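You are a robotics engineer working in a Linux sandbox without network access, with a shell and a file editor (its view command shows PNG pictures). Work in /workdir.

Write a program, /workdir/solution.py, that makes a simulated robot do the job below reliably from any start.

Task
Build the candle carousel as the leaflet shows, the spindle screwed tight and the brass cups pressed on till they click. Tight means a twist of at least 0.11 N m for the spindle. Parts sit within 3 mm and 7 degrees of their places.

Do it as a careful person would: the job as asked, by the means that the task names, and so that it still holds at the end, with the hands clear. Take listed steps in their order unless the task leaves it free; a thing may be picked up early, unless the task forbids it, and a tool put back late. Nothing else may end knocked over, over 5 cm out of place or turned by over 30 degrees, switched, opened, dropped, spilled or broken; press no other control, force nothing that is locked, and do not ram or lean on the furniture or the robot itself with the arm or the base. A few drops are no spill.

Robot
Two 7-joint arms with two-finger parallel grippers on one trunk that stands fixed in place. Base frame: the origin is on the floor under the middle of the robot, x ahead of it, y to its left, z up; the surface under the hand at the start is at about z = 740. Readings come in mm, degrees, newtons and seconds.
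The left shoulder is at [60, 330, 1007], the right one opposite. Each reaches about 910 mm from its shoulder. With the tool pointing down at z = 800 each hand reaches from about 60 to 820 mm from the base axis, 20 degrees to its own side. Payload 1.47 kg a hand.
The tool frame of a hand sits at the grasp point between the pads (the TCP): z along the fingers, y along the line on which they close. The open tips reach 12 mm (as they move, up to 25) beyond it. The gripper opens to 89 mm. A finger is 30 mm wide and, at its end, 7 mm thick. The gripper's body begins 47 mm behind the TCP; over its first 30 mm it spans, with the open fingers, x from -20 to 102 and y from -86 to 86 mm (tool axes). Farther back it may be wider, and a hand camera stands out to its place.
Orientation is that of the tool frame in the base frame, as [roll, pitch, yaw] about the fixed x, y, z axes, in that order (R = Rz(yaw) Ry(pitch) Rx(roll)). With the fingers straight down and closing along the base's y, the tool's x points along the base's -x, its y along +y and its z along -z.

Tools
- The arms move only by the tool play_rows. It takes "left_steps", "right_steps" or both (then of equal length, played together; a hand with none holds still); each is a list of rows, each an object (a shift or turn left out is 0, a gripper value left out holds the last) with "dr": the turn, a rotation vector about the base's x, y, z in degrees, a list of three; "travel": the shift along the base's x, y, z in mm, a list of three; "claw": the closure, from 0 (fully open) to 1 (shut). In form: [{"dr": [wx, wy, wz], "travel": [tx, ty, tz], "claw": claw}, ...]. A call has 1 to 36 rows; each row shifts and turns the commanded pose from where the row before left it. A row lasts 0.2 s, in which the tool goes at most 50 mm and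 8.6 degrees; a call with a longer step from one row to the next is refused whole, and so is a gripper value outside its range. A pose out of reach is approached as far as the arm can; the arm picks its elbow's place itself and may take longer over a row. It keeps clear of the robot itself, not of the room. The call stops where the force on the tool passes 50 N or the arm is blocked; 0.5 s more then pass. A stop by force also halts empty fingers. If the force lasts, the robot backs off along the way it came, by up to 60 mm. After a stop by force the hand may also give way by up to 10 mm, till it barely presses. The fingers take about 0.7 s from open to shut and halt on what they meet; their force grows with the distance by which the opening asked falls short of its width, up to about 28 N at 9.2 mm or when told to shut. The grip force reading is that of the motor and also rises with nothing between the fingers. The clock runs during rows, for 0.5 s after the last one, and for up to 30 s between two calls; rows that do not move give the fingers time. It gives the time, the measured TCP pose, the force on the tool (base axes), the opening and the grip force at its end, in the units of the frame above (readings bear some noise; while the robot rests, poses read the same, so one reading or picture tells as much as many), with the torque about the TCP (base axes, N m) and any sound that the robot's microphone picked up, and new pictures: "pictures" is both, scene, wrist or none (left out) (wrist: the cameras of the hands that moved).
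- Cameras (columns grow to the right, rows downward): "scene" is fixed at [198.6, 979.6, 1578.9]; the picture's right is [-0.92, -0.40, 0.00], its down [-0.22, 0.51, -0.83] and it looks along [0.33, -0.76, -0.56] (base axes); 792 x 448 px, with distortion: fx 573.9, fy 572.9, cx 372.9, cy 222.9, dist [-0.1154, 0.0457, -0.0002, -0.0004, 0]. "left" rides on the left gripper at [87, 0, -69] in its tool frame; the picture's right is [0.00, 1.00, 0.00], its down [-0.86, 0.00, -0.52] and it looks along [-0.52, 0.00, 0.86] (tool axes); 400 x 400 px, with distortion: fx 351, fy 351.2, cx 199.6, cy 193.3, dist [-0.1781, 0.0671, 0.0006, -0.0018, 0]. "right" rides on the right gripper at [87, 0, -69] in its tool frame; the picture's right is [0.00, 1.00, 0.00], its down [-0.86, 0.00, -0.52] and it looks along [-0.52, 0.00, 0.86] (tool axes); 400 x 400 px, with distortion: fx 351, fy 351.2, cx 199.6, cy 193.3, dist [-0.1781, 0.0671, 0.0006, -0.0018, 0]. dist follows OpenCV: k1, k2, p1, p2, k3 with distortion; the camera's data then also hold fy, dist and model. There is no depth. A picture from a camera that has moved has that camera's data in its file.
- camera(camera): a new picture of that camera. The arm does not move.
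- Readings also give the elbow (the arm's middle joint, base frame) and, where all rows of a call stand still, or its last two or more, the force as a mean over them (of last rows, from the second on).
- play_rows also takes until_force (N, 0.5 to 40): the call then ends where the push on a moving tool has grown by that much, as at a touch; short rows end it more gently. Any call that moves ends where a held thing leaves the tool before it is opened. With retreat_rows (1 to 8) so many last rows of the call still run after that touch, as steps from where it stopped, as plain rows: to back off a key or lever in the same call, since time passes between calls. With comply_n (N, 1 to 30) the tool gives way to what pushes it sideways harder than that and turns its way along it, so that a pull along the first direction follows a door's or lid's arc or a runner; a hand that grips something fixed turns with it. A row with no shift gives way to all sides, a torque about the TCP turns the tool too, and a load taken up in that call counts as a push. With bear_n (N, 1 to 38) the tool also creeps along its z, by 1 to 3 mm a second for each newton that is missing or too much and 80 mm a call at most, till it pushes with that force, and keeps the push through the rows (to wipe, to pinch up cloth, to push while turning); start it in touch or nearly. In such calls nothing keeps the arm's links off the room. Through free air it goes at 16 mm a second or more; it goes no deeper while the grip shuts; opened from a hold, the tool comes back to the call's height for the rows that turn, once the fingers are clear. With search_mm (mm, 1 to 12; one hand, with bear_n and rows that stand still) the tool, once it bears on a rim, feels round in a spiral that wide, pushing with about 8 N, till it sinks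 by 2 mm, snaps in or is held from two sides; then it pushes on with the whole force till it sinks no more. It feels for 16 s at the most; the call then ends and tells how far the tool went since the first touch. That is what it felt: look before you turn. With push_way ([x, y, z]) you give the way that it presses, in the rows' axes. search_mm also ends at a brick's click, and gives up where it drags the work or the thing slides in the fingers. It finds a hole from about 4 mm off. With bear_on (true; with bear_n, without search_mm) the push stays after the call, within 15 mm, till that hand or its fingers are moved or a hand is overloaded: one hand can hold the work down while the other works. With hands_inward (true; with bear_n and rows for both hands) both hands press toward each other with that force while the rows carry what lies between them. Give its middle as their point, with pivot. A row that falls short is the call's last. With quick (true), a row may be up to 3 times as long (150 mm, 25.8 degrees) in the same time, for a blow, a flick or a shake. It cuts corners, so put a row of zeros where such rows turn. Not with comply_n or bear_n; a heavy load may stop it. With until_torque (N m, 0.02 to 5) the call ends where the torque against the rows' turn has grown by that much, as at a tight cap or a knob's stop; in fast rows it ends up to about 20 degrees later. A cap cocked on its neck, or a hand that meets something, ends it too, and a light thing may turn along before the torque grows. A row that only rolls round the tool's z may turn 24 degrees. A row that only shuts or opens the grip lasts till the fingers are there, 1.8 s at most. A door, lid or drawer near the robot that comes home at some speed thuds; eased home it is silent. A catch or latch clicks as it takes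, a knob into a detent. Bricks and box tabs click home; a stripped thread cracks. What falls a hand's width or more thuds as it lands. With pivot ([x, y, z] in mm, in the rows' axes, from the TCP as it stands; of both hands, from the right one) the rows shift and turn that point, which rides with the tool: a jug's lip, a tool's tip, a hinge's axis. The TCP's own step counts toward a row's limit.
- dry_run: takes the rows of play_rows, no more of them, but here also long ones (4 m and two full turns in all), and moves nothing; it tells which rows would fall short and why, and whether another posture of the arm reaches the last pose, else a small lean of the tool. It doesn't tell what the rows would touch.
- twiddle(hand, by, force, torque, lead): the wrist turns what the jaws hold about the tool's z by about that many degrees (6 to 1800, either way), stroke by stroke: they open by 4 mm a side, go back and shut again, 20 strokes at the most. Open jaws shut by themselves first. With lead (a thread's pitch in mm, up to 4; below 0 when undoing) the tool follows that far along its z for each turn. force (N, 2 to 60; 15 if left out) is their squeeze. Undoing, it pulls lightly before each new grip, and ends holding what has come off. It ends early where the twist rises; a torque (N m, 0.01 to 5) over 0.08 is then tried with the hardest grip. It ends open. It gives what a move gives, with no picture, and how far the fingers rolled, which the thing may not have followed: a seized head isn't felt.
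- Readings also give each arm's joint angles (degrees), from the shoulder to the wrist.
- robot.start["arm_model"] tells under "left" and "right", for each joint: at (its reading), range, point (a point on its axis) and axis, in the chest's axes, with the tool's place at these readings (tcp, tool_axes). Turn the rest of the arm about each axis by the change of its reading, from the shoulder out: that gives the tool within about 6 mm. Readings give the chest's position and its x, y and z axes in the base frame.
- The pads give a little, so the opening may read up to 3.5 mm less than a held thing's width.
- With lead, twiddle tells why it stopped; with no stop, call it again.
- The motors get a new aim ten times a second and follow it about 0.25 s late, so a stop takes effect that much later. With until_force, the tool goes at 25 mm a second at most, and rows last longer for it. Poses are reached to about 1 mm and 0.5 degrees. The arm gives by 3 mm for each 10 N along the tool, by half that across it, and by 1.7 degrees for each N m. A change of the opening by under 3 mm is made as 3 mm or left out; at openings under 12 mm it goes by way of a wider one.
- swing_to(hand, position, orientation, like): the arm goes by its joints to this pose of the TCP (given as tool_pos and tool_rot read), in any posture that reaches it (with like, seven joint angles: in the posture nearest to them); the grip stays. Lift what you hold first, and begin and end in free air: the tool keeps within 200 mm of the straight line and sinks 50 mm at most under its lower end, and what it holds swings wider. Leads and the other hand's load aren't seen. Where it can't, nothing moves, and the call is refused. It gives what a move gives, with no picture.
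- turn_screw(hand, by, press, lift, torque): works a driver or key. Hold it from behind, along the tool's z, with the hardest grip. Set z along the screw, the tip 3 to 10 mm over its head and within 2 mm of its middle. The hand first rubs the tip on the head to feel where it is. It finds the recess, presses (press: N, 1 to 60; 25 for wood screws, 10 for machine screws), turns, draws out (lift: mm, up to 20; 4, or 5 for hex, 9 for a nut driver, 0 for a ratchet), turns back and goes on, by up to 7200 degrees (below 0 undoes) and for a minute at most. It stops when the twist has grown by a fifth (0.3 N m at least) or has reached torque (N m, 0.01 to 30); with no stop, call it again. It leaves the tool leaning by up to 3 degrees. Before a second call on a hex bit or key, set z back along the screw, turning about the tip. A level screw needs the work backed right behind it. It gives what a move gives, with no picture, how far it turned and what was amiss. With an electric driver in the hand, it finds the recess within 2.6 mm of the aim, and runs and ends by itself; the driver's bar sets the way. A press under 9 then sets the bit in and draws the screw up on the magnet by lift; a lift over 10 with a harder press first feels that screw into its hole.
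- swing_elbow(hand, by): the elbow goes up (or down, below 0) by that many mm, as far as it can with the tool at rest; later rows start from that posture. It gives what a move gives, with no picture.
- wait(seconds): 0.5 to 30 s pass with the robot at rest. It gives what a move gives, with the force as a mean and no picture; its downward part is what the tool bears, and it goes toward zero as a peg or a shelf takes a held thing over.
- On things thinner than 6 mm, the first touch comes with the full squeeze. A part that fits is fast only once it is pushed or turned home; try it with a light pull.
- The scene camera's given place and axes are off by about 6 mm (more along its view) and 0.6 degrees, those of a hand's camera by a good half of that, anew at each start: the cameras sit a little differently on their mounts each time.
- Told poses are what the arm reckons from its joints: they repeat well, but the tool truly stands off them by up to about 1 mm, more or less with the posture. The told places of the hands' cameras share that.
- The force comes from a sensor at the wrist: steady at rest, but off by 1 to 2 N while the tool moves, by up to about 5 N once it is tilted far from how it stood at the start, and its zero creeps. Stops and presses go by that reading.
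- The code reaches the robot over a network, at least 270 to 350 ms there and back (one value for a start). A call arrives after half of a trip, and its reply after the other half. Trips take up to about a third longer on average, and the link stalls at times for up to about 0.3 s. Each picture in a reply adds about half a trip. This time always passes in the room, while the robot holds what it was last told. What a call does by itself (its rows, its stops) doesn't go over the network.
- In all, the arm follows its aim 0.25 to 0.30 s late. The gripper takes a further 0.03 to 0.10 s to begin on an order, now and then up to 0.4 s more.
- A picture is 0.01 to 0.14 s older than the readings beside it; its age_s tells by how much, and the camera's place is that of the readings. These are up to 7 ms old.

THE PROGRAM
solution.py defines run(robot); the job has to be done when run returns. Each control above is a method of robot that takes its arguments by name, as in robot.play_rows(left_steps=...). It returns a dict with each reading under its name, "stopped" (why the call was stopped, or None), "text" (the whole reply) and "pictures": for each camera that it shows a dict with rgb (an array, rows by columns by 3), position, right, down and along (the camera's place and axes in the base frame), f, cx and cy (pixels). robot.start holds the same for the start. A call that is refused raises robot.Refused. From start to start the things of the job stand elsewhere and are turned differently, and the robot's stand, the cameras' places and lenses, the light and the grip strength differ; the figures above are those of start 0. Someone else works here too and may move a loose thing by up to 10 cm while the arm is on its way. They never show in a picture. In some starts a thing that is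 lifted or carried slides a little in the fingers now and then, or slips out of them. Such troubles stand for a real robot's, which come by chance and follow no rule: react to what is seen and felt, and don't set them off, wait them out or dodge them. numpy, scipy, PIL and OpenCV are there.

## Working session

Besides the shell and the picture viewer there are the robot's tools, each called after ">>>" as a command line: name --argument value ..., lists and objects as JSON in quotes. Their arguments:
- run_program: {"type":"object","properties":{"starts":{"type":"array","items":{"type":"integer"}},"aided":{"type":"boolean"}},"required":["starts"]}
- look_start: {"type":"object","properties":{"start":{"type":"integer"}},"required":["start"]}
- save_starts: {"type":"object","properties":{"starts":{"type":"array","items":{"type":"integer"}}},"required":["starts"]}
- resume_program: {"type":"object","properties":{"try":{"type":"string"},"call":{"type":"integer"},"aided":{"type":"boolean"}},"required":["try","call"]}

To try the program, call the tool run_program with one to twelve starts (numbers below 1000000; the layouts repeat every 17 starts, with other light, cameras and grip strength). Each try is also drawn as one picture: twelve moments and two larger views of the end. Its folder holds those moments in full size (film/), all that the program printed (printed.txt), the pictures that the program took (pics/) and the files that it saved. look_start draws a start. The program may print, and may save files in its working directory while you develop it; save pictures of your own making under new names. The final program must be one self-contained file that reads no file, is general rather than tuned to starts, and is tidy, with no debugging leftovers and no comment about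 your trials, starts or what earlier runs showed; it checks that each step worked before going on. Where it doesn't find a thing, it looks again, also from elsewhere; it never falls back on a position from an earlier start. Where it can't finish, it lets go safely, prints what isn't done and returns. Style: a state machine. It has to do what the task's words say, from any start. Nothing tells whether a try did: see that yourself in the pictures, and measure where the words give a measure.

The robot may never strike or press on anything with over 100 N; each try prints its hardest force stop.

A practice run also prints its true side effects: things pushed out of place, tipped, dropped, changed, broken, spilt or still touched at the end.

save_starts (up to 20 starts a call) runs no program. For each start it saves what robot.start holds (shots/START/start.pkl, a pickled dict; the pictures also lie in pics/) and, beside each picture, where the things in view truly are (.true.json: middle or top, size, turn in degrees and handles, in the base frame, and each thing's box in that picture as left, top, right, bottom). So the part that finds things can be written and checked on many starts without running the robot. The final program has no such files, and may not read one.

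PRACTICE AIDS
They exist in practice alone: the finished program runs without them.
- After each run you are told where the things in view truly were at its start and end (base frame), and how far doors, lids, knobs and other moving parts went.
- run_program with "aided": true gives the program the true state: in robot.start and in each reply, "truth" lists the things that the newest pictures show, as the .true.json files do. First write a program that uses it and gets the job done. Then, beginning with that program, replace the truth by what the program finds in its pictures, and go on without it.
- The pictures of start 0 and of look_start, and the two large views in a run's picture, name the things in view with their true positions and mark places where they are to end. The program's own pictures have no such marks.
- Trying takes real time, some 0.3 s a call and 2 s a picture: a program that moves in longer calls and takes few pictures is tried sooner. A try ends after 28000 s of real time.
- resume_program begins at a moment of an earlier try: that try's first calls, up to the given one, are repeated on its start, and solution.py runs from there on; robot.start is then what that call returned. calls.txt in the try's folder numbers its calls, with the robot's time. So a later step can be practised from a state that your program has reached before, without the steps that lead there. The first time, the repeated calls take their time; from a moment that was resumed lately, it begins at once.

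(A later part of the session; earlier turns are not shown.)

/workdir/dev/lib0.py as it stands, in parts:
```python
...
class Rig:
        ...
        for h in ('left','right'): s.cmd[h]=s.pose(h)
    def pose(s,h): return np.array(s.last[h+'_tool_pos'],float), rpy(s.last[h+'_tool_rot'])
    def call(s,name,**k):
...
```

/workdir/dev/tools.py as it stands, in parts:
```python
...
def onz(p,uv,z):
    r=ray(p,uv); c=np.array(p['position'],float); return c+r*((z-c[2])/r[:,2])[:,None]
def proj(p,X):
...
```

View /workdir/view/a.png

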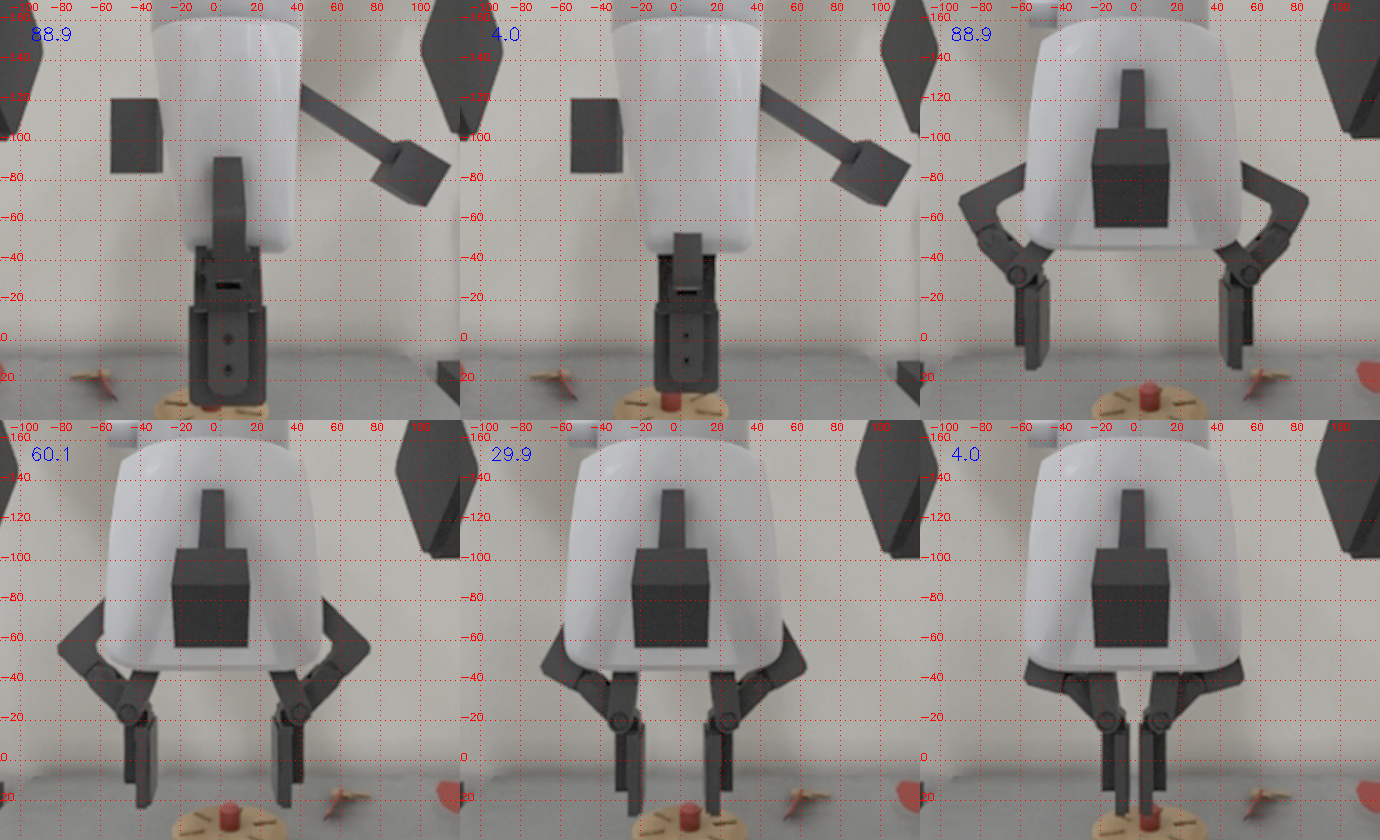

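View /workdir/view/b.png

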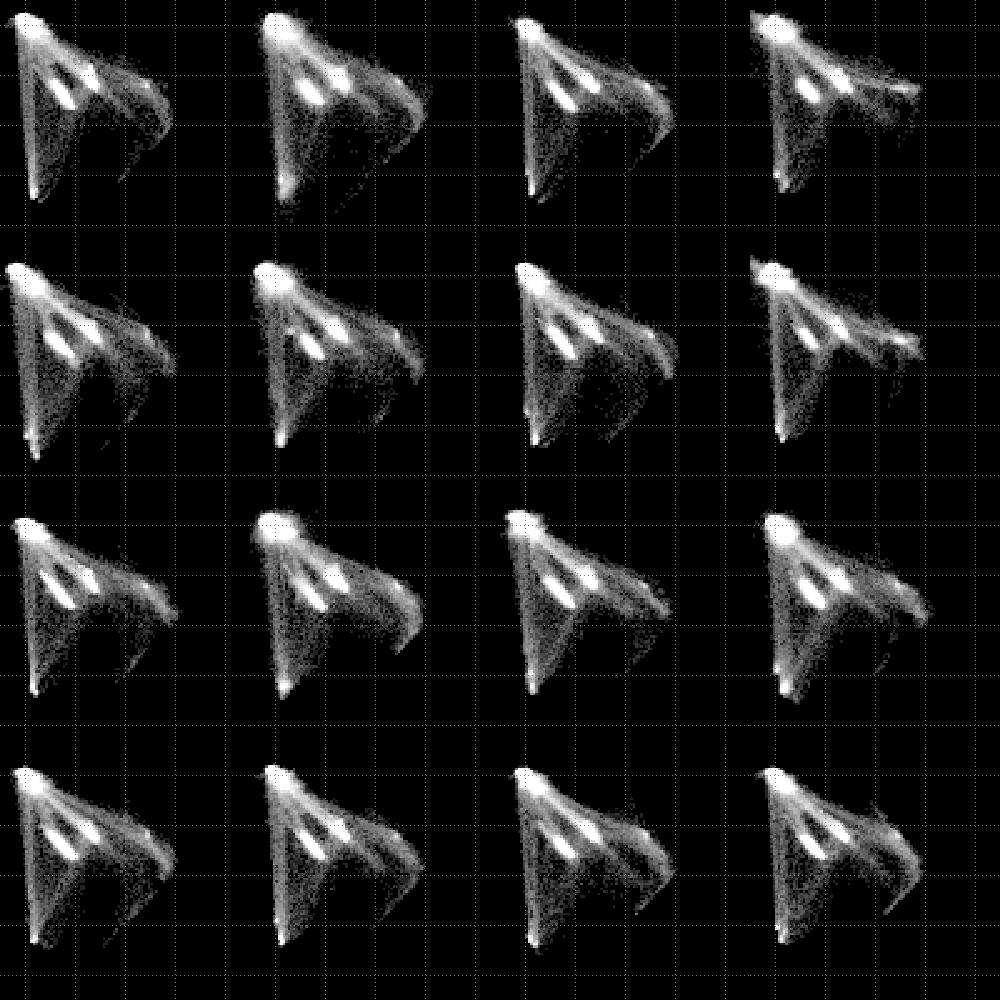

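```bash
cd /workdir/dev
cat > m0_head.py <<'E'
"""Builds the candle carousel: base, spindle, cups, candles, hub and six vanes, in the leaflet's order."""
import itertools
import math

import cv2
import numpy as np
from scipy.spatial import ConvexHull, cKDTree
from scipy.spatial.transform import Rotation

# ---------------------------------------------------------------- geometry

EX, EY, EZ = np.eye(3)
TABLE = 740.0
HANDS = ("left", "right")
OTHER = {"left": "right", "right": "left"}
DOWN = np.diag([-1.0, 1.0, -1.0])


def norm(v, axis=-1):
    return np.linalg.norm(v, axis=axis)


def unit(v):
    v = np.asarray(v, float)
    return v / np.maximum(norm(v), 1e-9)[..., None]


def turn(vector):
    """Rotation matrix of a rotation vector in degrees."""
    return Rotation.from_rotvec(np.asarray(vector, float), degrees=True).as_matrix()


def turn_of(matrix):
    return Rotation.from_matrix(matrix).as_rotvec(degrees=True)


def rot_y(degrees):
    return turn(np.multiply.outer(degrees, EY))


def rot_z(degrees):
    return turn(np.multiply.outer(degrees, EZ))


def angle(a, b):
    return np.degrees(np.arccos(np.clip((unit(a) * unit(b)).sum(-1), -1, 1)))


def heading(v):
    return math.degrees(math.atan2(v[1], v[0]))


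def wrap(degrees, period=360):
    return (degrees + period / 2) % period - period / 2


def align(a, b):
    """Smallest rotation that takes direction a to direction b."""
    axis = np.cross(a, b)
    if norm(axis) < 1e-9:
        axis = np.cross(a, [0.3, 0.5, 0.8])
    return turn(unit(axis) * angle(a, b))


def pose(position=(0, 0, 0), rotation=None):
    T = np.eye(4)
    T[:3, 3] = position
    if rotation is not None:
        T[:3, :3] = rotation
    return T


def inv(T):
    return np.linalg.inv(T)


def put(T, points):
    return np.asarray(points, float) @ T[:3, :3].T + T[:3, 3]


def shifted(T, by):
    return pose(by) @ T


def turned(T, rotation, about):
    return pose(about - rotation @ about, rotation) @ T


def apart(A, B):
    """Distance (mm) and turn (degrees) between two poses."""
    return norm(A[:3, 3] - B[:3, 3]), norm(turn_of(A[:3, :3] @ B[:3, :3].T))


E
cat > m2_view.py <<'E'
# ---------------------------------------------------------------- pictures


def ramp(x, zero, one):
    return np.clip((x - zero) / (one - zero), 0, 1)


class View:
    """One picture: where its camera stood, and how much each pixel looks like each material."""

    def __init__(self, picture, mount=None, white=None):
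        axes = np.array([picture[k] for k in ("right", "down", "along")], float).T
        self.told = pose(picture["position"], Rotation.from_matrix(axes).as_matrix())
        self.place(np.eye(4) if mount is None else mount)
        self.f = np.array([picture["f"], picture.get("fy", picture["f"])], float)
        self.centre = np.array([picture["cx"], picture["cy"]], float)
        self.dist = np.array(picture.get("dist", [0] * 5), float)
        self.screens = []
        image = cv2.GaussianBlur(np.asarray(picture["rgb"], np.float32), (0, 0), 0.7)
        self.size = np.array(image.shape[1::-1])
        self.white = self.table_colour(image) if white is None else white
        image = image / self.white.astype(np.float32)
        self.image = image / np.float32(np.percentile(image[..., 1], 60))
        self.maps = self.materials()

    def place(self, mount):
        self.pose = self.told @ mount
        self.eye = self.pose[:3, 3]

    def table_colour(self, image):
        grid = np.mgrid[4:self.size[0]:6, 4:self.size[1]:6].reshape(2, -1).T
        pixels = image[grid[:, 1], grid[:, 0]]
        spots = self.on_level(grid, TABLE)
        plain = (np.ptp(pixels, axis=1) < 0.3 * pixels.max(1)) & (pixels[:, 1] > 0.6 * np.median(pixels[:, 1]))
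        table = plain & (abs(spots[:, 0] - 520) < 260) & (abs(spots[:, 1]) < 470)
        pixels = pixels[table if table.sum() > 100 else plain]
        return np.median(pixels / pixels[:, 1:2], axis=0)

    def materials(self):
        r, g, b = np.moveaxis(self.image, -1, 0)
        rich = (r - b) / (r + 0.04)
        hue = np.degrees(np.arctan2(g - b, r - g))
        tinted = ramp(rich, 0.14, 0.28) * ramp(r - b, 0.04, 0.09)
        maps = np.empty(r.shape + (6,), np.float32)
        maps[..., RED] = tinted * ramp(hue, 19, 11) * ramp(hue, -40, -25)
        maps[..., WALNUT] = tinted * ramp(hue, 12, 19) * ramp(hue, 43, 37) * ramp(rich, 0.72, 0.62)
        maps[..., WOOD] = tinted * ramp(hue, 35, 42) * ramp(hue, 80, 68) * ramp(rich, 0.68, 0.58)
        maps[..., GOLD] = ramp(rich, 0.54, 0.66) * ramp(hue, 28, 40) * ramp(r - b, 0.06, 0.14)
        maps[..., BLACK] = (1 - tinted) * ramp(g, 0.62, 0.45)
        maps[..., GREY] = (1 - tinted) * ramp(g, 0.3, 0.5)
        return maps

    def flat(self, points):
        """Points on the ideal picture plane, and their depths."""
        local = (points - self.eye) @ self.pose[:3, :3]
        return local[..., :2] / np.maximum(local[..., 2:], 1.0), local[..., 2]

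    def distort(self, xy):
        k1, k2, p1, p2 = self.dist[:4]
        x, y = np.moveaxis(np.clip(xy, -2, 2), -1, 0)
        rr = x * x + y * y
        gain = 1 + rr * (k1 + k2 * rr)
        bent = np.stack([x * gain + 2 * p1 * x * y + p2 * (rr + 2 * x * x),
                         y * gain + 2 * p2 * x * y + p1 * (rr + 2 * y * y)], -1)
        return bent * self.f + self.centre

    def pixels(self, points):
        xy, depth = self.flat(np.asarray(points, float))
        return np.where(depth[..., None] > 10, self.distort(xy), -99.0)

    def within(self, pixels, margin=2):
        return ((pixels >= margin) & (pixels <= self.size - 1 - margin)).all(-1)

    def directions(self, xy):
        return np.c_[xy, np.ones(len(xy))] @ self.pose[:3, :3].T

    def rays(self, pixels):
        ideal = cv2.undistortPoints(((np.reshape(pixels, (-1, 2)) - self.centre) / self.f)[:, None], np.eye(3), self.dist)
        return self.directions(ideal[:, 0])

    def on_level(self, pixels, z):
        rays = self.rays(pixels)
        return self.eye + rays * ((z - self.eye[2]) / np.minimum(rays[:, 2], -1e-3))[:, None]

    @staticmethod
    def sample(image, pixels):
        flat = pixels.reshape(-1, 2).astype(np.float32)
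        rows = np.zeros((-(-len(flat) // 512) * 512, 2), np.float32)
        rows[:len(flat)] = flat
        out = cv2.remap(image, rows.reshape(-1, 512, 2), None, cv2.INTER_LINEAR, borderMode=cv2.BORDER_REPLICATE)
        return out.reshape(len(rows), -1)[:len(flat)].reshape(pixels.shape[:-1] + image.shape[2:])

    def cast(self, things, rays):
        """Depth, material and solid number of what each ray meets first among (solids, pose) things."""
        depth = np.full(len(rays), np.inf)
        material = np.full(len(rays), GREY)
        number = np.full(len(rays), -1)
        count = itertools.count()
        for solids, T in things:
            eye, local = (self.eye - T[:3, 3]) @ T[:3, :3], rays @ T[:3, :3]
            for solid in solids:
                hit, index = solid.cast(eye, local), next(count)
                nearer = hit < depth
                depth[nearer], material[nearer], number[nearer] = hit[nearer], solid.material, index
        return depth, material, number

    def outline(self, solids, T, screens, spacing=4.0):
        """Visible points where a model's material ends: model points, picture normals, materials, origins."""
        found = []
        for index, solid in enumerate(solids):
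            xy, depth = self.flat(put(T, solid.corners))
            if not solid.crisp or depth.min() < 12:
                continue
            a = cv2.convexHull(xy.astype(np.float32) * 1000, returnPoints=False)[:, 0]
            b = np.roll(a, -1)
            side = xy[b] - xy[a]
            ends = np.cumsum(norm(side) * self.f[0])
            marks = np.arange(0.5, max(8, min(150, int(ends[-1] / spacing))))
            marks *= ends[-1] / len(marks)
            k = np.searchsorted(ends, marks)
            share = 1 - (ends[k] - marks) / (norm(side[k]) * self.f[0])
            normal = unit(side[k][:, ::-1] * [1, -1])
            normal *= np.sign((normal * (xy[a[k]] - xy.mean(0))).sum(1))[:, None]
            points = solid.corners[a[k]] + share[:, None] * (solid.corners[b[k]] - solid.corners[a[k]])
            found.append(np.c_[points, normal, np.full(len(k), solid.material), np.full(len(k), index), a[k], b[k], share])
        if not found:
            return np.zeros((0, 10))
        found = np.concatenate(found)
        found = found[self.within(self.pixels(put(T, found[:, :3])), 4)]
        xy = self.flat(put(T, found[:, :3]))[0]
        step = found[:, 3:5] / self.f[0]
        things = [(solids, T)] + self.screens + list(screens)
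        inner = self.cast(things, self.directions(xy - 0.3 * step))
        outer = self.cast(things, self.directions(xy + 2.0 * step))
        depth = self.flat(put(T, found[:, :3]))[1]
        clear = (outer[0] > depth - 1) | (outer[2] < len(solids))
        return found[(inner[2] == found[:, 6]) & (outer[1] != found[:, 5]) & clear]

    def edges(self, outline, T, reach):
        """For each outline point, the offset (pixels) to the matching edge in the picture, or nan."""
        steps = np.arange(-reach - 3, reach + 3.1, 0.5)
        xy = self.flat(put(T, outline[:, :3]))[0]
        pixels = self.distort(xy[:, None] + outline[:, None, 3:5] * steps[None, :, None] / self.f[0])
        colour = self.sample(self.image, pixels) @ np.array([[1, 0, 0.12], [-1, 1, 0.12], [0, -1, 0.12]])
        member = np.zeros(pixels.shape[:2])
        for material in np.unique(outline[:, 5]).astype(int):
            rows = outline[:, 5] == material
            member[rows] = self.sample(np.ascontiguousarray(self.maps[..., material]), pixels[rows])
        slope = norm(np.roll(colour, 1, 1) - np.roll(colour, -1, 1))
        inside = np.maximum(np.roll(member, 2, 1), np.roll(member, 4, 1))
        fall = np.clip(inside - np.minimum(np.roll(member, -3, 1), np.roll(member, -5, 1)), 0, 1)
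        peak = (slope >= np.roll(slope, 1, 1)) & (slope > np.roll(slope, -1, 1)) & (abs(steps) <= reach)
        merit = np.sqrt(slope) * fall * peak * (fall > 0.3) * self.within(pixels) * np.exp(-0.5 * (steps / reach) ** 2)
        rows, k = np.arange(len(outline)), np.clip(merit.argmax(1), 1, len(steps) - 2)
        before, at, after = (slope[rows, k + d] for d in (-1, 0, 1))
        offset = steps[k] + 0.25 * (after - before) / np.maximum(2 * at - before - after, 1e-9)
        return np.where(merit[rows, k] > 0.04, offset, np.nan)

    def slopes(self, points, normals):
        """How fast points move along their picture normals (pixels per mm), as base-frame vectors."""
        xy, depth = self.flat(points)
        return np.c_[normals, -(normals * xy).sum(1)] @ self.pose[:3, :3].T * (self.f[0] / depth)[:, None]


E
cat > m1a_solid.py <<'E'
# ---------------------------------------------------------------- shapes of the parts and of the hand

GREY, WOOD, WALNUT, RED, GOLD, BLACK = range(6)


class Solid:
    """A convex piece of one material. Only the outlines of crisp pieces are matched to pictures."""

    def __init__(self, corners, material, crisp=True):
        self.corners, self.material, self.crisp = np.asarray(corners, float), material, crisp
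        self.hull = ConvexHull(self.corners)
        self.planes = np.unique(self.hull.equations.round(5), axis=0)
        self.middle = self.corners.mean(0)
        self.radius = norm(self.corners - self.middle).max()

    def cast(self, eye, rays):
        depth = np.full(len(rays), np.inf)
        close = np.flatnonzero(norm(np.cross(rays, self.middle - eye)) < self.radius * norm(rays))
        closing = rays[close] @ self.planes[:, :3].T
        reach = -(self.planes[:, :3] @ eye + self.planes[:, 3]) / np.where(closing == 0, 1e-12, closing)
        enter = np.where(closing < 0, reach, 0).max(1)
        leave = np.where(closing >= 0, reach, np.inf).min(1)
        depth[close] = np.where(enter < leave, enter, np.inf)
        return depth


def box(xs, ys, zs, material=BLACK, crisp=True):
    return Solid(list(itertools.product(xs, ys, zs)), material, crisp)


def lathe(profile, material, at=(0, 0, 0), crisp=True):
    """A convex turned piece from (radius, height) pairs."""
    a = np.linspace(0, 2 * np.pi, 64 if max(profile)[0] > 30 else 28, endpoint=False)
    rings = [np.c_[r * np.cos(a), r * np.sin(a), np.full(len(a), z)] for r, z in profile]
    return Solid(np.concatenate(rings) + at, material, crisp)


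E
cat > dims.py <<'E'
from lib import *
from tools import sheet
import pickle
from scipy.optimize import least_squares
def m_vane(d):
    t=d['t']/2
    pts=[(x,s*w,k*d['bt']/2) for x,w in ((d['x0'],d['w0']),(d['x1'],d['w1']),(d['x2'],d['w2'])) for s in(-1,1) for k in(-1,1)]
    return [box((0,d['bl']),(-t,t),(0,d['bh']),WOOD),box((d['t0'],d['tl']),(-t,t),(-d['th'],0),WOOD),Solid(np.array(pts)@turn(EX*d['pitch']).T+[0,0,d['bz']],RED)]
def m_base(d):
    return [lathe([(d['r'],0),(d['r'],d['h0']),(d['r1'],d['h'])],WALNUT),lathe([(d['sr'],d['h']),(d['sr'],d['sh']-1),(d['sr']-1,d['sh'])],GOLD)]+[lathe([(d['br'],d['h']),(d['br'],d['bh']-1),(d['br']-1,d['bh'])],GOLD,rot_z(a)@EX*d['R']) for a in (0,120,240)]
def m_cup(d): return [lathe([(d['r0'],0),(d['r'],d['h0']),(d['r'],d['h1'])],GOLD),lathe([(d['r2'],d['h1']),(d['r2'],d['h'])],GOLD)]
def m_hub(d): return [lathe([(d['r']-1,d['z0']),(d['r'],d['z0']+1),(d['r'],d['z1']-1),(d['r']-1,d['z1'])],WOOD),lathe([(d['k'],d['z1']),(d['k'],d['z2']),(d['k1'],d['z3'])],RED),lathe([(d['f'],0),(d['f'],d['z0'])],WOOD)]
def m_spindle(d): return [lathe([(d['f'],0),(d['f'],d['z0']),(d['s'],d['z1'])],WOOD),lathe([(d['s'],d['z1']),(d['s'],d['z2'])],WOOD),lathe([(d['s'],d['z2']),(d['c'],d['z3']),(d['c'],d['z4']),(d['n'],d['z5'])],WOOD),lathe([(d['n'],d['z5']),(d['n'],d['z6'])],WOOD),lathe([(d['p'],d['z6']),(d['p'],d['z7']-2),(1,d['z7'])],GOLD)]
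def m_candle(d): return [lathe([(d['r'],0),(d['r'],d['z0']),(d['r1'],d['z1'])],GOLD)]
def m_rack(d): return [box((-d['a'],d['a']),(-d['b'],d['b']),(0,d['h']),WOOD)]
def tip(w,d): return d['tip']+math.sqrt(d['L']**2-(w/2-d['y0'])**2)-d['L']
def m_fing(d,w):
    z=tip(w,d); out=[]
    for s in(-1,1):
        c=d['c']
        out.append(Solid([(a*x,s*(w/2+y),zz) for a in(-1,1) for y in (d['g'],d['t']) for x,zz in((d['x'],z-45),(d['x'],z-c),(d['x']-c,z))],BLACK))
        out.append(box((-10,10),(s*(w/2+5),s*(w/2+15)),(z-45,z-3),BLACK,False))
        out.append(box((-17,17),(s*(w/2+1),s*(w/2+60)),(z-70,z-34),BLACK,False))
    return out
def draw(v,items,scale=2):
    im=np.clip(v.image[...,::-1]*130,0,255).astype(np.uint8); im=cv2.resize(im,None,fx=scale,fy=scale,interpolation=cv2.INTER_CUBIC)
    for solids,T in items:
        o=v.outline(solids,T,[],3)
        if not len(o): continue
        e=v.edges(o,T,3)
        for u,k in zip(v.pixels(put(T,o[:,:3])),e):
            cv2.circle(im,tuple(np.round((u+0.5)*scale-0.5).astype(int)),1,(0,255,0) if abs(k)<1 else (255,0,0) if np.isfinite(k) else (255,0,255),-1)
    return im[::-1,::-1]
def grid(ims,name,cols):
    ims=list(ims)
    while len(ims)%cols: ims.append(np.zeros_like(ims[0]))
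    cv2.imwrite('/workdir/view/'+name,np.vstack([np.hstack(ims[i:i+cols]) for i in range(0,len(ims),cols)]))
def mkview(l,mount=None,white=None):
    v=View(l['pic'],mount,white); h=l['cam']; st=l['state']; v.hand=h
    v.tool=pose(st[h+'_tool_pos'],Rotation.from_euler('xyz',st[h+'_tool_rot'],degrees=True).as_matrix()); v.w=st[h+'_opening']
    z=25 if v.w<50 else 13
    v.screens=[([box((-17,17),(s*(v.w/2-4),s*(v.w/2+25)),(-40,z+4),BLACK,False) for s in(-1,1)],v.tool)]
    return v
def tw(x): return pose(x[:3],turn(x[3:6]))
def bundle(objs,D,free,mount,fitmount=True,reaches=(12,8,5,3,2,2),jitter=0.0):
    """objs: list of dict(model,key,T,views,mask(6 free flags)); D[key]=dims; free=[(key,name)]"""
    views=list({id(v):v for o in objs for v in o['views']}.values())
    for reach in reaches:
        obs=[]
        for v in views: v.place(mount)
        for i,o in enumerate(objs):
            S=o['model'](D[o['key']])
            for v in o['views']:
                keep=v.screens
                if o.get('own'): v.screens=[]
                ol=v.outline(S,o['T'],o.get('screens',[]),3); v.screens=keep
                if len(ol)<3: continue
                e=v.edges(ol,o['T'],reach); ok=np.isfinite(e); ol=ol[ok]
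                obs.append((i,v,ol,(v.flat(put(o['T'],ol[:,:3]))[0]*ol[:,3:5]).sum(1)*v.f[0]+e[ok]))
        def unpack(x):
            M=mount@tw(x[:6]*fitmount); Ts=[]
            for i,o in enumerate(objs):
                y=x[6+6*i:12+6*i]*o.get('mask',1); Ts.append(turned(shifted(o['T'],y[:3]),turn(y[3:]),o['T'][:3,3]+y[:3]))
            DD={k:dict(v) for k,v in D.items()}
            for (k,n),y in zip(free,x[6+6*len(objs):]): DD[k][n]+=y
            return M,Ts,DD
        cache={}
        def res(x):
            M,Ts,DD=unpack(x); out=[x*0.05]; Cs=[]
            for i,o in enumerate(objs):
                key=(i,tuple(DD[o['key']].values()))
                if key not in cache:
                    S=o['model'](DD[o['key']]); n=max(len(s.corners) for s in S); cache[key]=np.array([np.resize(s.corners,(n,3)) for s in S])
                Cs.append(cache[key])
            for v in views: v.place(M)
            for i,v,ol,m in obs:
                k,a,b=ol[:,6:9].T.astype(int); P=Cs[i][k,a]+ol[:,9:10]*(Cs[i][k,b]-Cs[i][k,a])
                out.append((v.flat(put(Ts[i],P))[0]*ol[:,3:5]).sum(1)*v.f[0]-m)
            return np.concatenate(out)
        x0=np.zeros(6+6*len(objs)+len(free))
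        def jac(x):
            r=res(x); return np.array([(res(x+0.01*e)-r)/0.01 for e in np.eye(len(x))]).T
        r=least_squares(res,x0,jac,loss='cauchy',f_scale=max(0.5,reach/4),max_nfev=6)
        mount,Ts,D=unpack(r.x)
        for o,T in zip(objs,Ts): o['T']=T
        print(reach,len(r.fun),'med',np.median(abs(r.fun)).round(3),end=' | ')
    for v in views: v.place(mount)
    print('\nmount',mount[:3,3].round(2),turn_of(mount[:3,:3]).round(2))
    for k in D: print(k,{n:round(float(x),2) for n,x in D[k].items()})
    for o in objs:
        if not o.get('own'): print(o['key'],o['T'][:3,3].round(2),Rotation.from_matrix(o['T'][:3,:3]).as_euler('xyz',degrees=True).round(2))
    return D,mount
E
cat m0_head.py m1a_solid.py m2_view.py > lib.py
cat > f1.py <<'E'
from dims import *
L=pickle.load(open('../runs/004_start0/log.pkl','rb'))
w=View(L[0]['pic']).white; print(w)
V={i:mkview(L[i],None,w) for i in range(37)}
D=dict(base=dict(r=85,h0=12,r1=79,h=18,sr=3,sh=33,br=2.5,bh=24,R=55),cup=dict(r0=17,r=19,h0=2,h1=9,r2=12,h=24),hub=dict(r=48,z0=20,z1=44,k=9,z2=61,k1=6,z3=64,f=16),
 vane=dict(t=4,bl=34,bh=22,t0=0,tl=20,th=22,x0=30,w0=7,x1=85,w1=20,x2=93,w2=10,bt=2,pitch=30,bz=11))
flat=np.array([1,1,0,0,0,1.])
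objs=[dict(model=m_base,key='base',T=pose([587,17,740],rot_z(1)),views=[V[i] for i in range(28,37)]),
 dict(model=m_cup,key='cup',T=pose([498,-165,740]),views=[V[i] for i in (10,11,12,13,14,15,16,9)],mask=np.array([1,1,1,0,0,0.])),
 dict(model=m_hub,key='hub',T=pose([442,-238,740]),views=[V[i] for i in range(18,24)],mask=np.array([1,1,0,0,0,0.]))]
free=[(k,n) for k in('base','cup','hub') for n in D[k] if (k,n) not in(('hub','f'),)]
D,M=bundle(objs,D,[],np.eye(4),reaches=(14,8))
D,M=bundle(objs,D,free,M,reaches=(8,5,3,2))
pickle.dump((D,M,[o['T'] for o in objs]),open('f1.pkl','wb'))
for v in V.values(): v.place(M)
Tv=pose([431,-113,742],rot_z(106)@rot_y(-10)@turn(EX*90))
items=[(o['model'](D[o['key']]),o['T']) for o in objs]
grid([draw(V[i],items,2) for i in (28,35,14,12,23,19)],'a.png',3)
E
time python3 f1.py
```

```text
[1.0349987 1.        0.9710664]
14 3484 med 0.459 | 8 3484 med 0.421 | 
mount [-1.23  0.43 -1.24] [ 0.19  0.52 -0.05]
base {'r': 85.0, 'h0': 12.0, 'r1': 79.0, 'h': 18.0, 'sr': 3.0, 'sh': 33.0, 'br': 2.5, 'bh': 24.0, 'R': 55.0}
cup {'r0': 17.0, 'r': 19.0, 'h0': 2.0, 'h1': 9.0, 'r2': 12.0, 'h': 24.0}
hub {'r': 48.0, 'z0': 20.0, 'z1': 44.0, 'k': 9.0, 'z2': 61.0, 'k1': 6.0, 'z3': 64.0, 'f': 16.0}
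vane {'t': 4.0, 'bl': 34.0, 'bh': 22.0, 't0': 0.0, 'tl': 20.0, 'th': 22.0, 'x0': 30.0, 'w0': 7.0, 'x1': 85.0, 'w1': 20.0, 'x2': 93.0, 'w2': 10.0, 'bt': 2.0, 'pitch': 30.0, 'bz': 11.0}
base [586.22  17.33 743.75] [-0.14 -0.15  0.7 ]
cup [ 497.53 -164.66  739.49] [0. 0. 0.]
hub [ 441.2  -237.14  740.  ] [0. 0. 0.]
8 3504 med 0.3 | 5 3418 med 0.282 | 3 3377 med 0.256 | 2 3340 med 0.244 | 
mount [-1.6  -0.13  0.16] [ 0.02  0.62 -0.1 ]
base {'r': 84.58, 'h0': 12.08, 'r1': 78.4, 'h': 18.35, 'sr': 2.88, 'sh': 28.46, 'br': 2.25, 'bh': 23.74, 'R': 54.94}
cup {'r0': 18.39, 'r': 18.81, 'h0': 1.57, 'h1': 8.49, 'r2': 11.35, 'h': 23.28}
hub {'r': 47.82, 'z0': 21.69, 'z1': 43.69, 'k': 8.83, 'z2': 59.54, 'k1': 4.4, 'z3': 64.0, 'f': 16.0}
vane {'t': 4.0, 'bl': 34.0, 'bh': 22.0, 't0': 0.0, 'tl': 20.0, 'th': 22.0, 'x0': 30.0, 'w0': 7.0, 'x1': 85.0, 'w1': 20.0, 'x2': 93.0, 'w2': 10.0, 'bt': 2.0, 'pitch': 30.0, 'bz': 11.0}
base [586.26  17.29 743.68] [-0.13 -0.05  0.78]
cup [ 497.56 -164.7   740.45] [0. 0. 0.]
hub [ 441.31 -237.41  740.  ] [0. 0. 0.]
real	0m4.492s
user	0m6.725s
sys	0m0.336s
```

View /workdir/view/a.png

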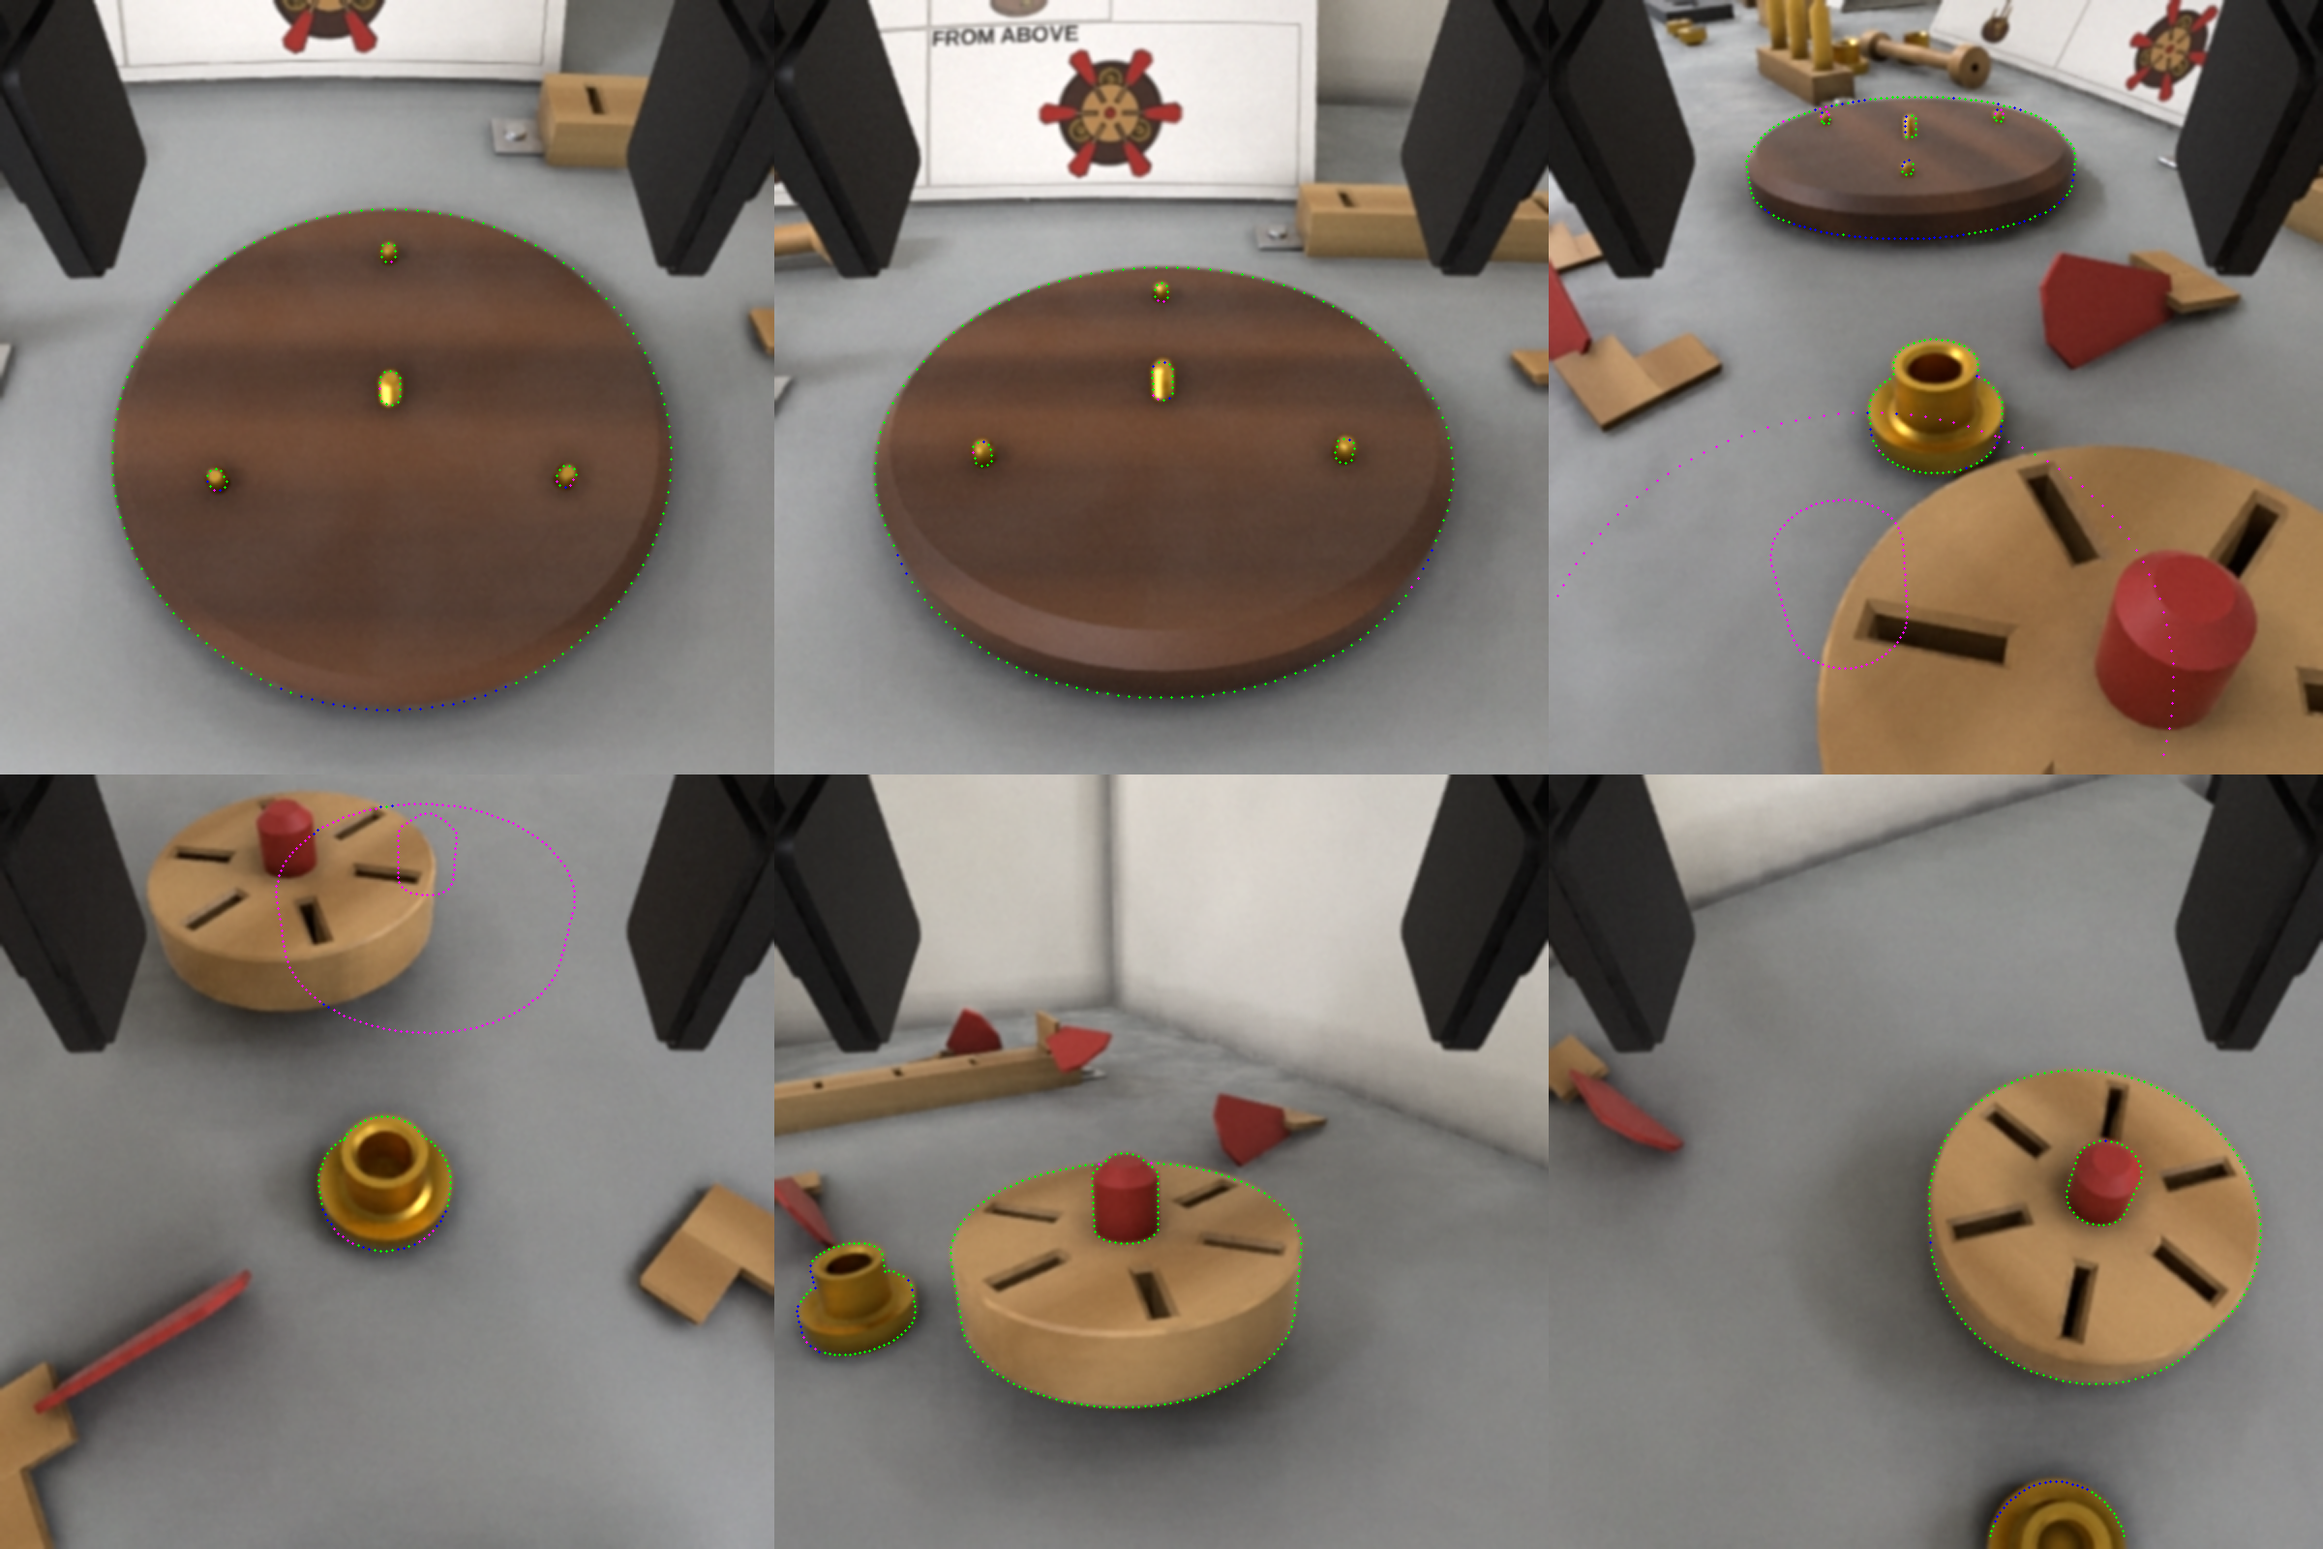

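```bash
cd /workdir/dev; cat > f2.py <<'E'
from dims import *
L=pickle.load(open('../runs/004_start0/log.pkl','rb'))
D,M,Ts=pickle.load(open('f1.pkl','rb'))
w=View(L[0]['pic']).white
V={i:mkview(L[i],M,w) for i in list(range(37))+[38,40,42,44]}
def m_base2(d): return [Solid(s.corners+[0,0,3],s.material) for s in m_base(d)]
best=None
for side in (90,-90):
  for pitch in (30,-30):
    D['vane']['pitch']=pitch
    R=rot_z(106)@rot_y(-10)@turn(EX*side); T=pose(np.array([418,-67,750])-R@[46.5,0,0],R)
    S=m_vane(D['vane']); sc=np.mean([np.isfinite(V[i].edges(V[i].outline(S,T,[]),T,8)).mean() for i in range(10)])
    print(side,pitch,sc)
    if best is None or sc>best[0]: best=(sc,pitch,T)
D['vane']['pitch']=best[1]
objs=[dict(model=m_base2,key='base',T=shifted(Ts[0],[0,0,-3]),views=[V[i] for i in range(28,37)]),
 dict(model=m_cup,key='cup',T=Ts[1],views=[V[i] for i in (10,11,12,13,14,15,16,9)],mask=np.array([1,1,1,0,0,0.])),
 dict(model=m_hub,key='hub',T=Ts[2],views=[V[i] for i in range(18,24)],mask=np.array([1,1,0,0,0,0.])),
 dict(model=m_vane,key='vane',T=best[2],views=[V[i] for i in range(10)])]
free=[('vane',n) for n in D['vane']]
bundle(objs[3:],{'vane':D['vane']},[],M,False,reaches=(14,10))
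D,M=bundle(objs,D,free,M,reaches=(12,8,5,3,2))
D['fing']=dict(tip=25.5,L=55,y0=7.5,x=15,c=2,t=7,g=0)
fo=[dict(model=(lambda d,w=V[i].w:m_fing(d,w)),key='fing',T=V[i].tool,views=[V[i]],mask=np.zeros(6),own=True) for i in (0,1,8,38,40,42,44)]
DF,_=bundle(fo,{'fing':D['fing']},[('fing',n) for n in D['fing']],M,False,reaches=(14,8,5,3,2))
D.update(DF)
pickle.dump((D,M,[o['T'] for o in objs]),open('f2.pkl','wb'))
ims=[draw(V[i],[(m_vane(D['vane']),objs[3]['T'])],2)[200:650,100:700] for i in (0,1,3,7,8,9)]
for i in (38,40,44):
    V[i].screens=[]; ims.append(draw(V[i],[(m_fing(D['fing'],V[i].w),V[i].tool)],2)[:450,:600])
grid(ims,'a.png',3)
E
time python3 f2.py
```

```text
90 30 0.29523051739647094
90 -30 0.2978416996615011
-90 30 0.9559052359601085
-90 -30 0.6084386399672665
14 1770 med 0.932 | 10 1776 med 0.881 | 
mount [-1.6  -0.13  0.16] [ 0.02  0.62 -0.1 ]
vane {'t': 4.0, 'bl': 34.0, 'bh': 22.0, 't0': 0.0, 'tl': 20.0, 'th': 22.0, 'x0': 30.0, 'w0': 7.0, 'x1': 85.0, 'w1': 20.0, 'x2': 93.0, 'w2': 10.0, 'bt': 2.0, 'pitch': 30.0, 'bz': 11.0}
vane [ 430.28 -110.19  741.81] [-91.25  -9.79 107.78]
12 5208 med 0.295 | 8 5180 med 0.279 | 5 5162 med 0.268 | 3 5108 med 0.248 | 2 5077 med 0.244 | 
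mount [-1.82 -0.17  0.18] [ 0.02  0.68 -0.15]
base {'r': 84.58, 'h0': 12.08, 'r1': 78.4, 'h': 18.35, 'sr': 2.88, 'sh': 28.46, 'br': 2.25, 'bh': 23.74, 'R': 54.94}
cup {'r0': 18.39, 'r': 18.81, 'h0': 1.57, 'h1': 8.49, 'r2': 11.35, 'h': 23.28}
hub {'r': 47.82, 'z0': 21.69, 'z1': 43.69, 'k': 8.83, 'z2': 59.54, 'k1': 4.4, 'z3': 64.0, 'f': 16.0}
vane {'t': 3.76, 'bl': 35.47, 'bh': 21.54, 't0': -0.24, 'tl': 19.7, 'th': 21.44, 'x0': 31.96, 'w0': 7.88, 'x1': 83.33, 'w1': 18.74, 'x2': 92.38, 'w2': 8.84, 'bt': 2.13, 'pitch': 30.15, 'bz': 12.82}
base [586.27  17.28 740.66] [-0.12 -0.06  0.86]
cup [ 497.58 -164.68  740.48] [0. 0. 0.]
hub [ 441.26 -237.45  740.  ] [0. 0. 0.]
vane [ 430.12 -110.01  741.86] [-89.79  -9.92 106.26]
14 956 med 1.071 | 8 974 med 1.08 | 5 974 med 1.032 | 3 907 med 0.929 | 2 843 med 0.783 | 
mount [-1.82 -0.17  0.18] [ 0.02  0.68 -0.15]
fing {'tip': 25.37, 'L': 56.92, 'y0': 8.32, 'x': 15.43, 'c': 1.17, 't': 7.35, 'g': 0.42}
real	0m5.268s
user	0m8.438s
sys	0m0.350s
```

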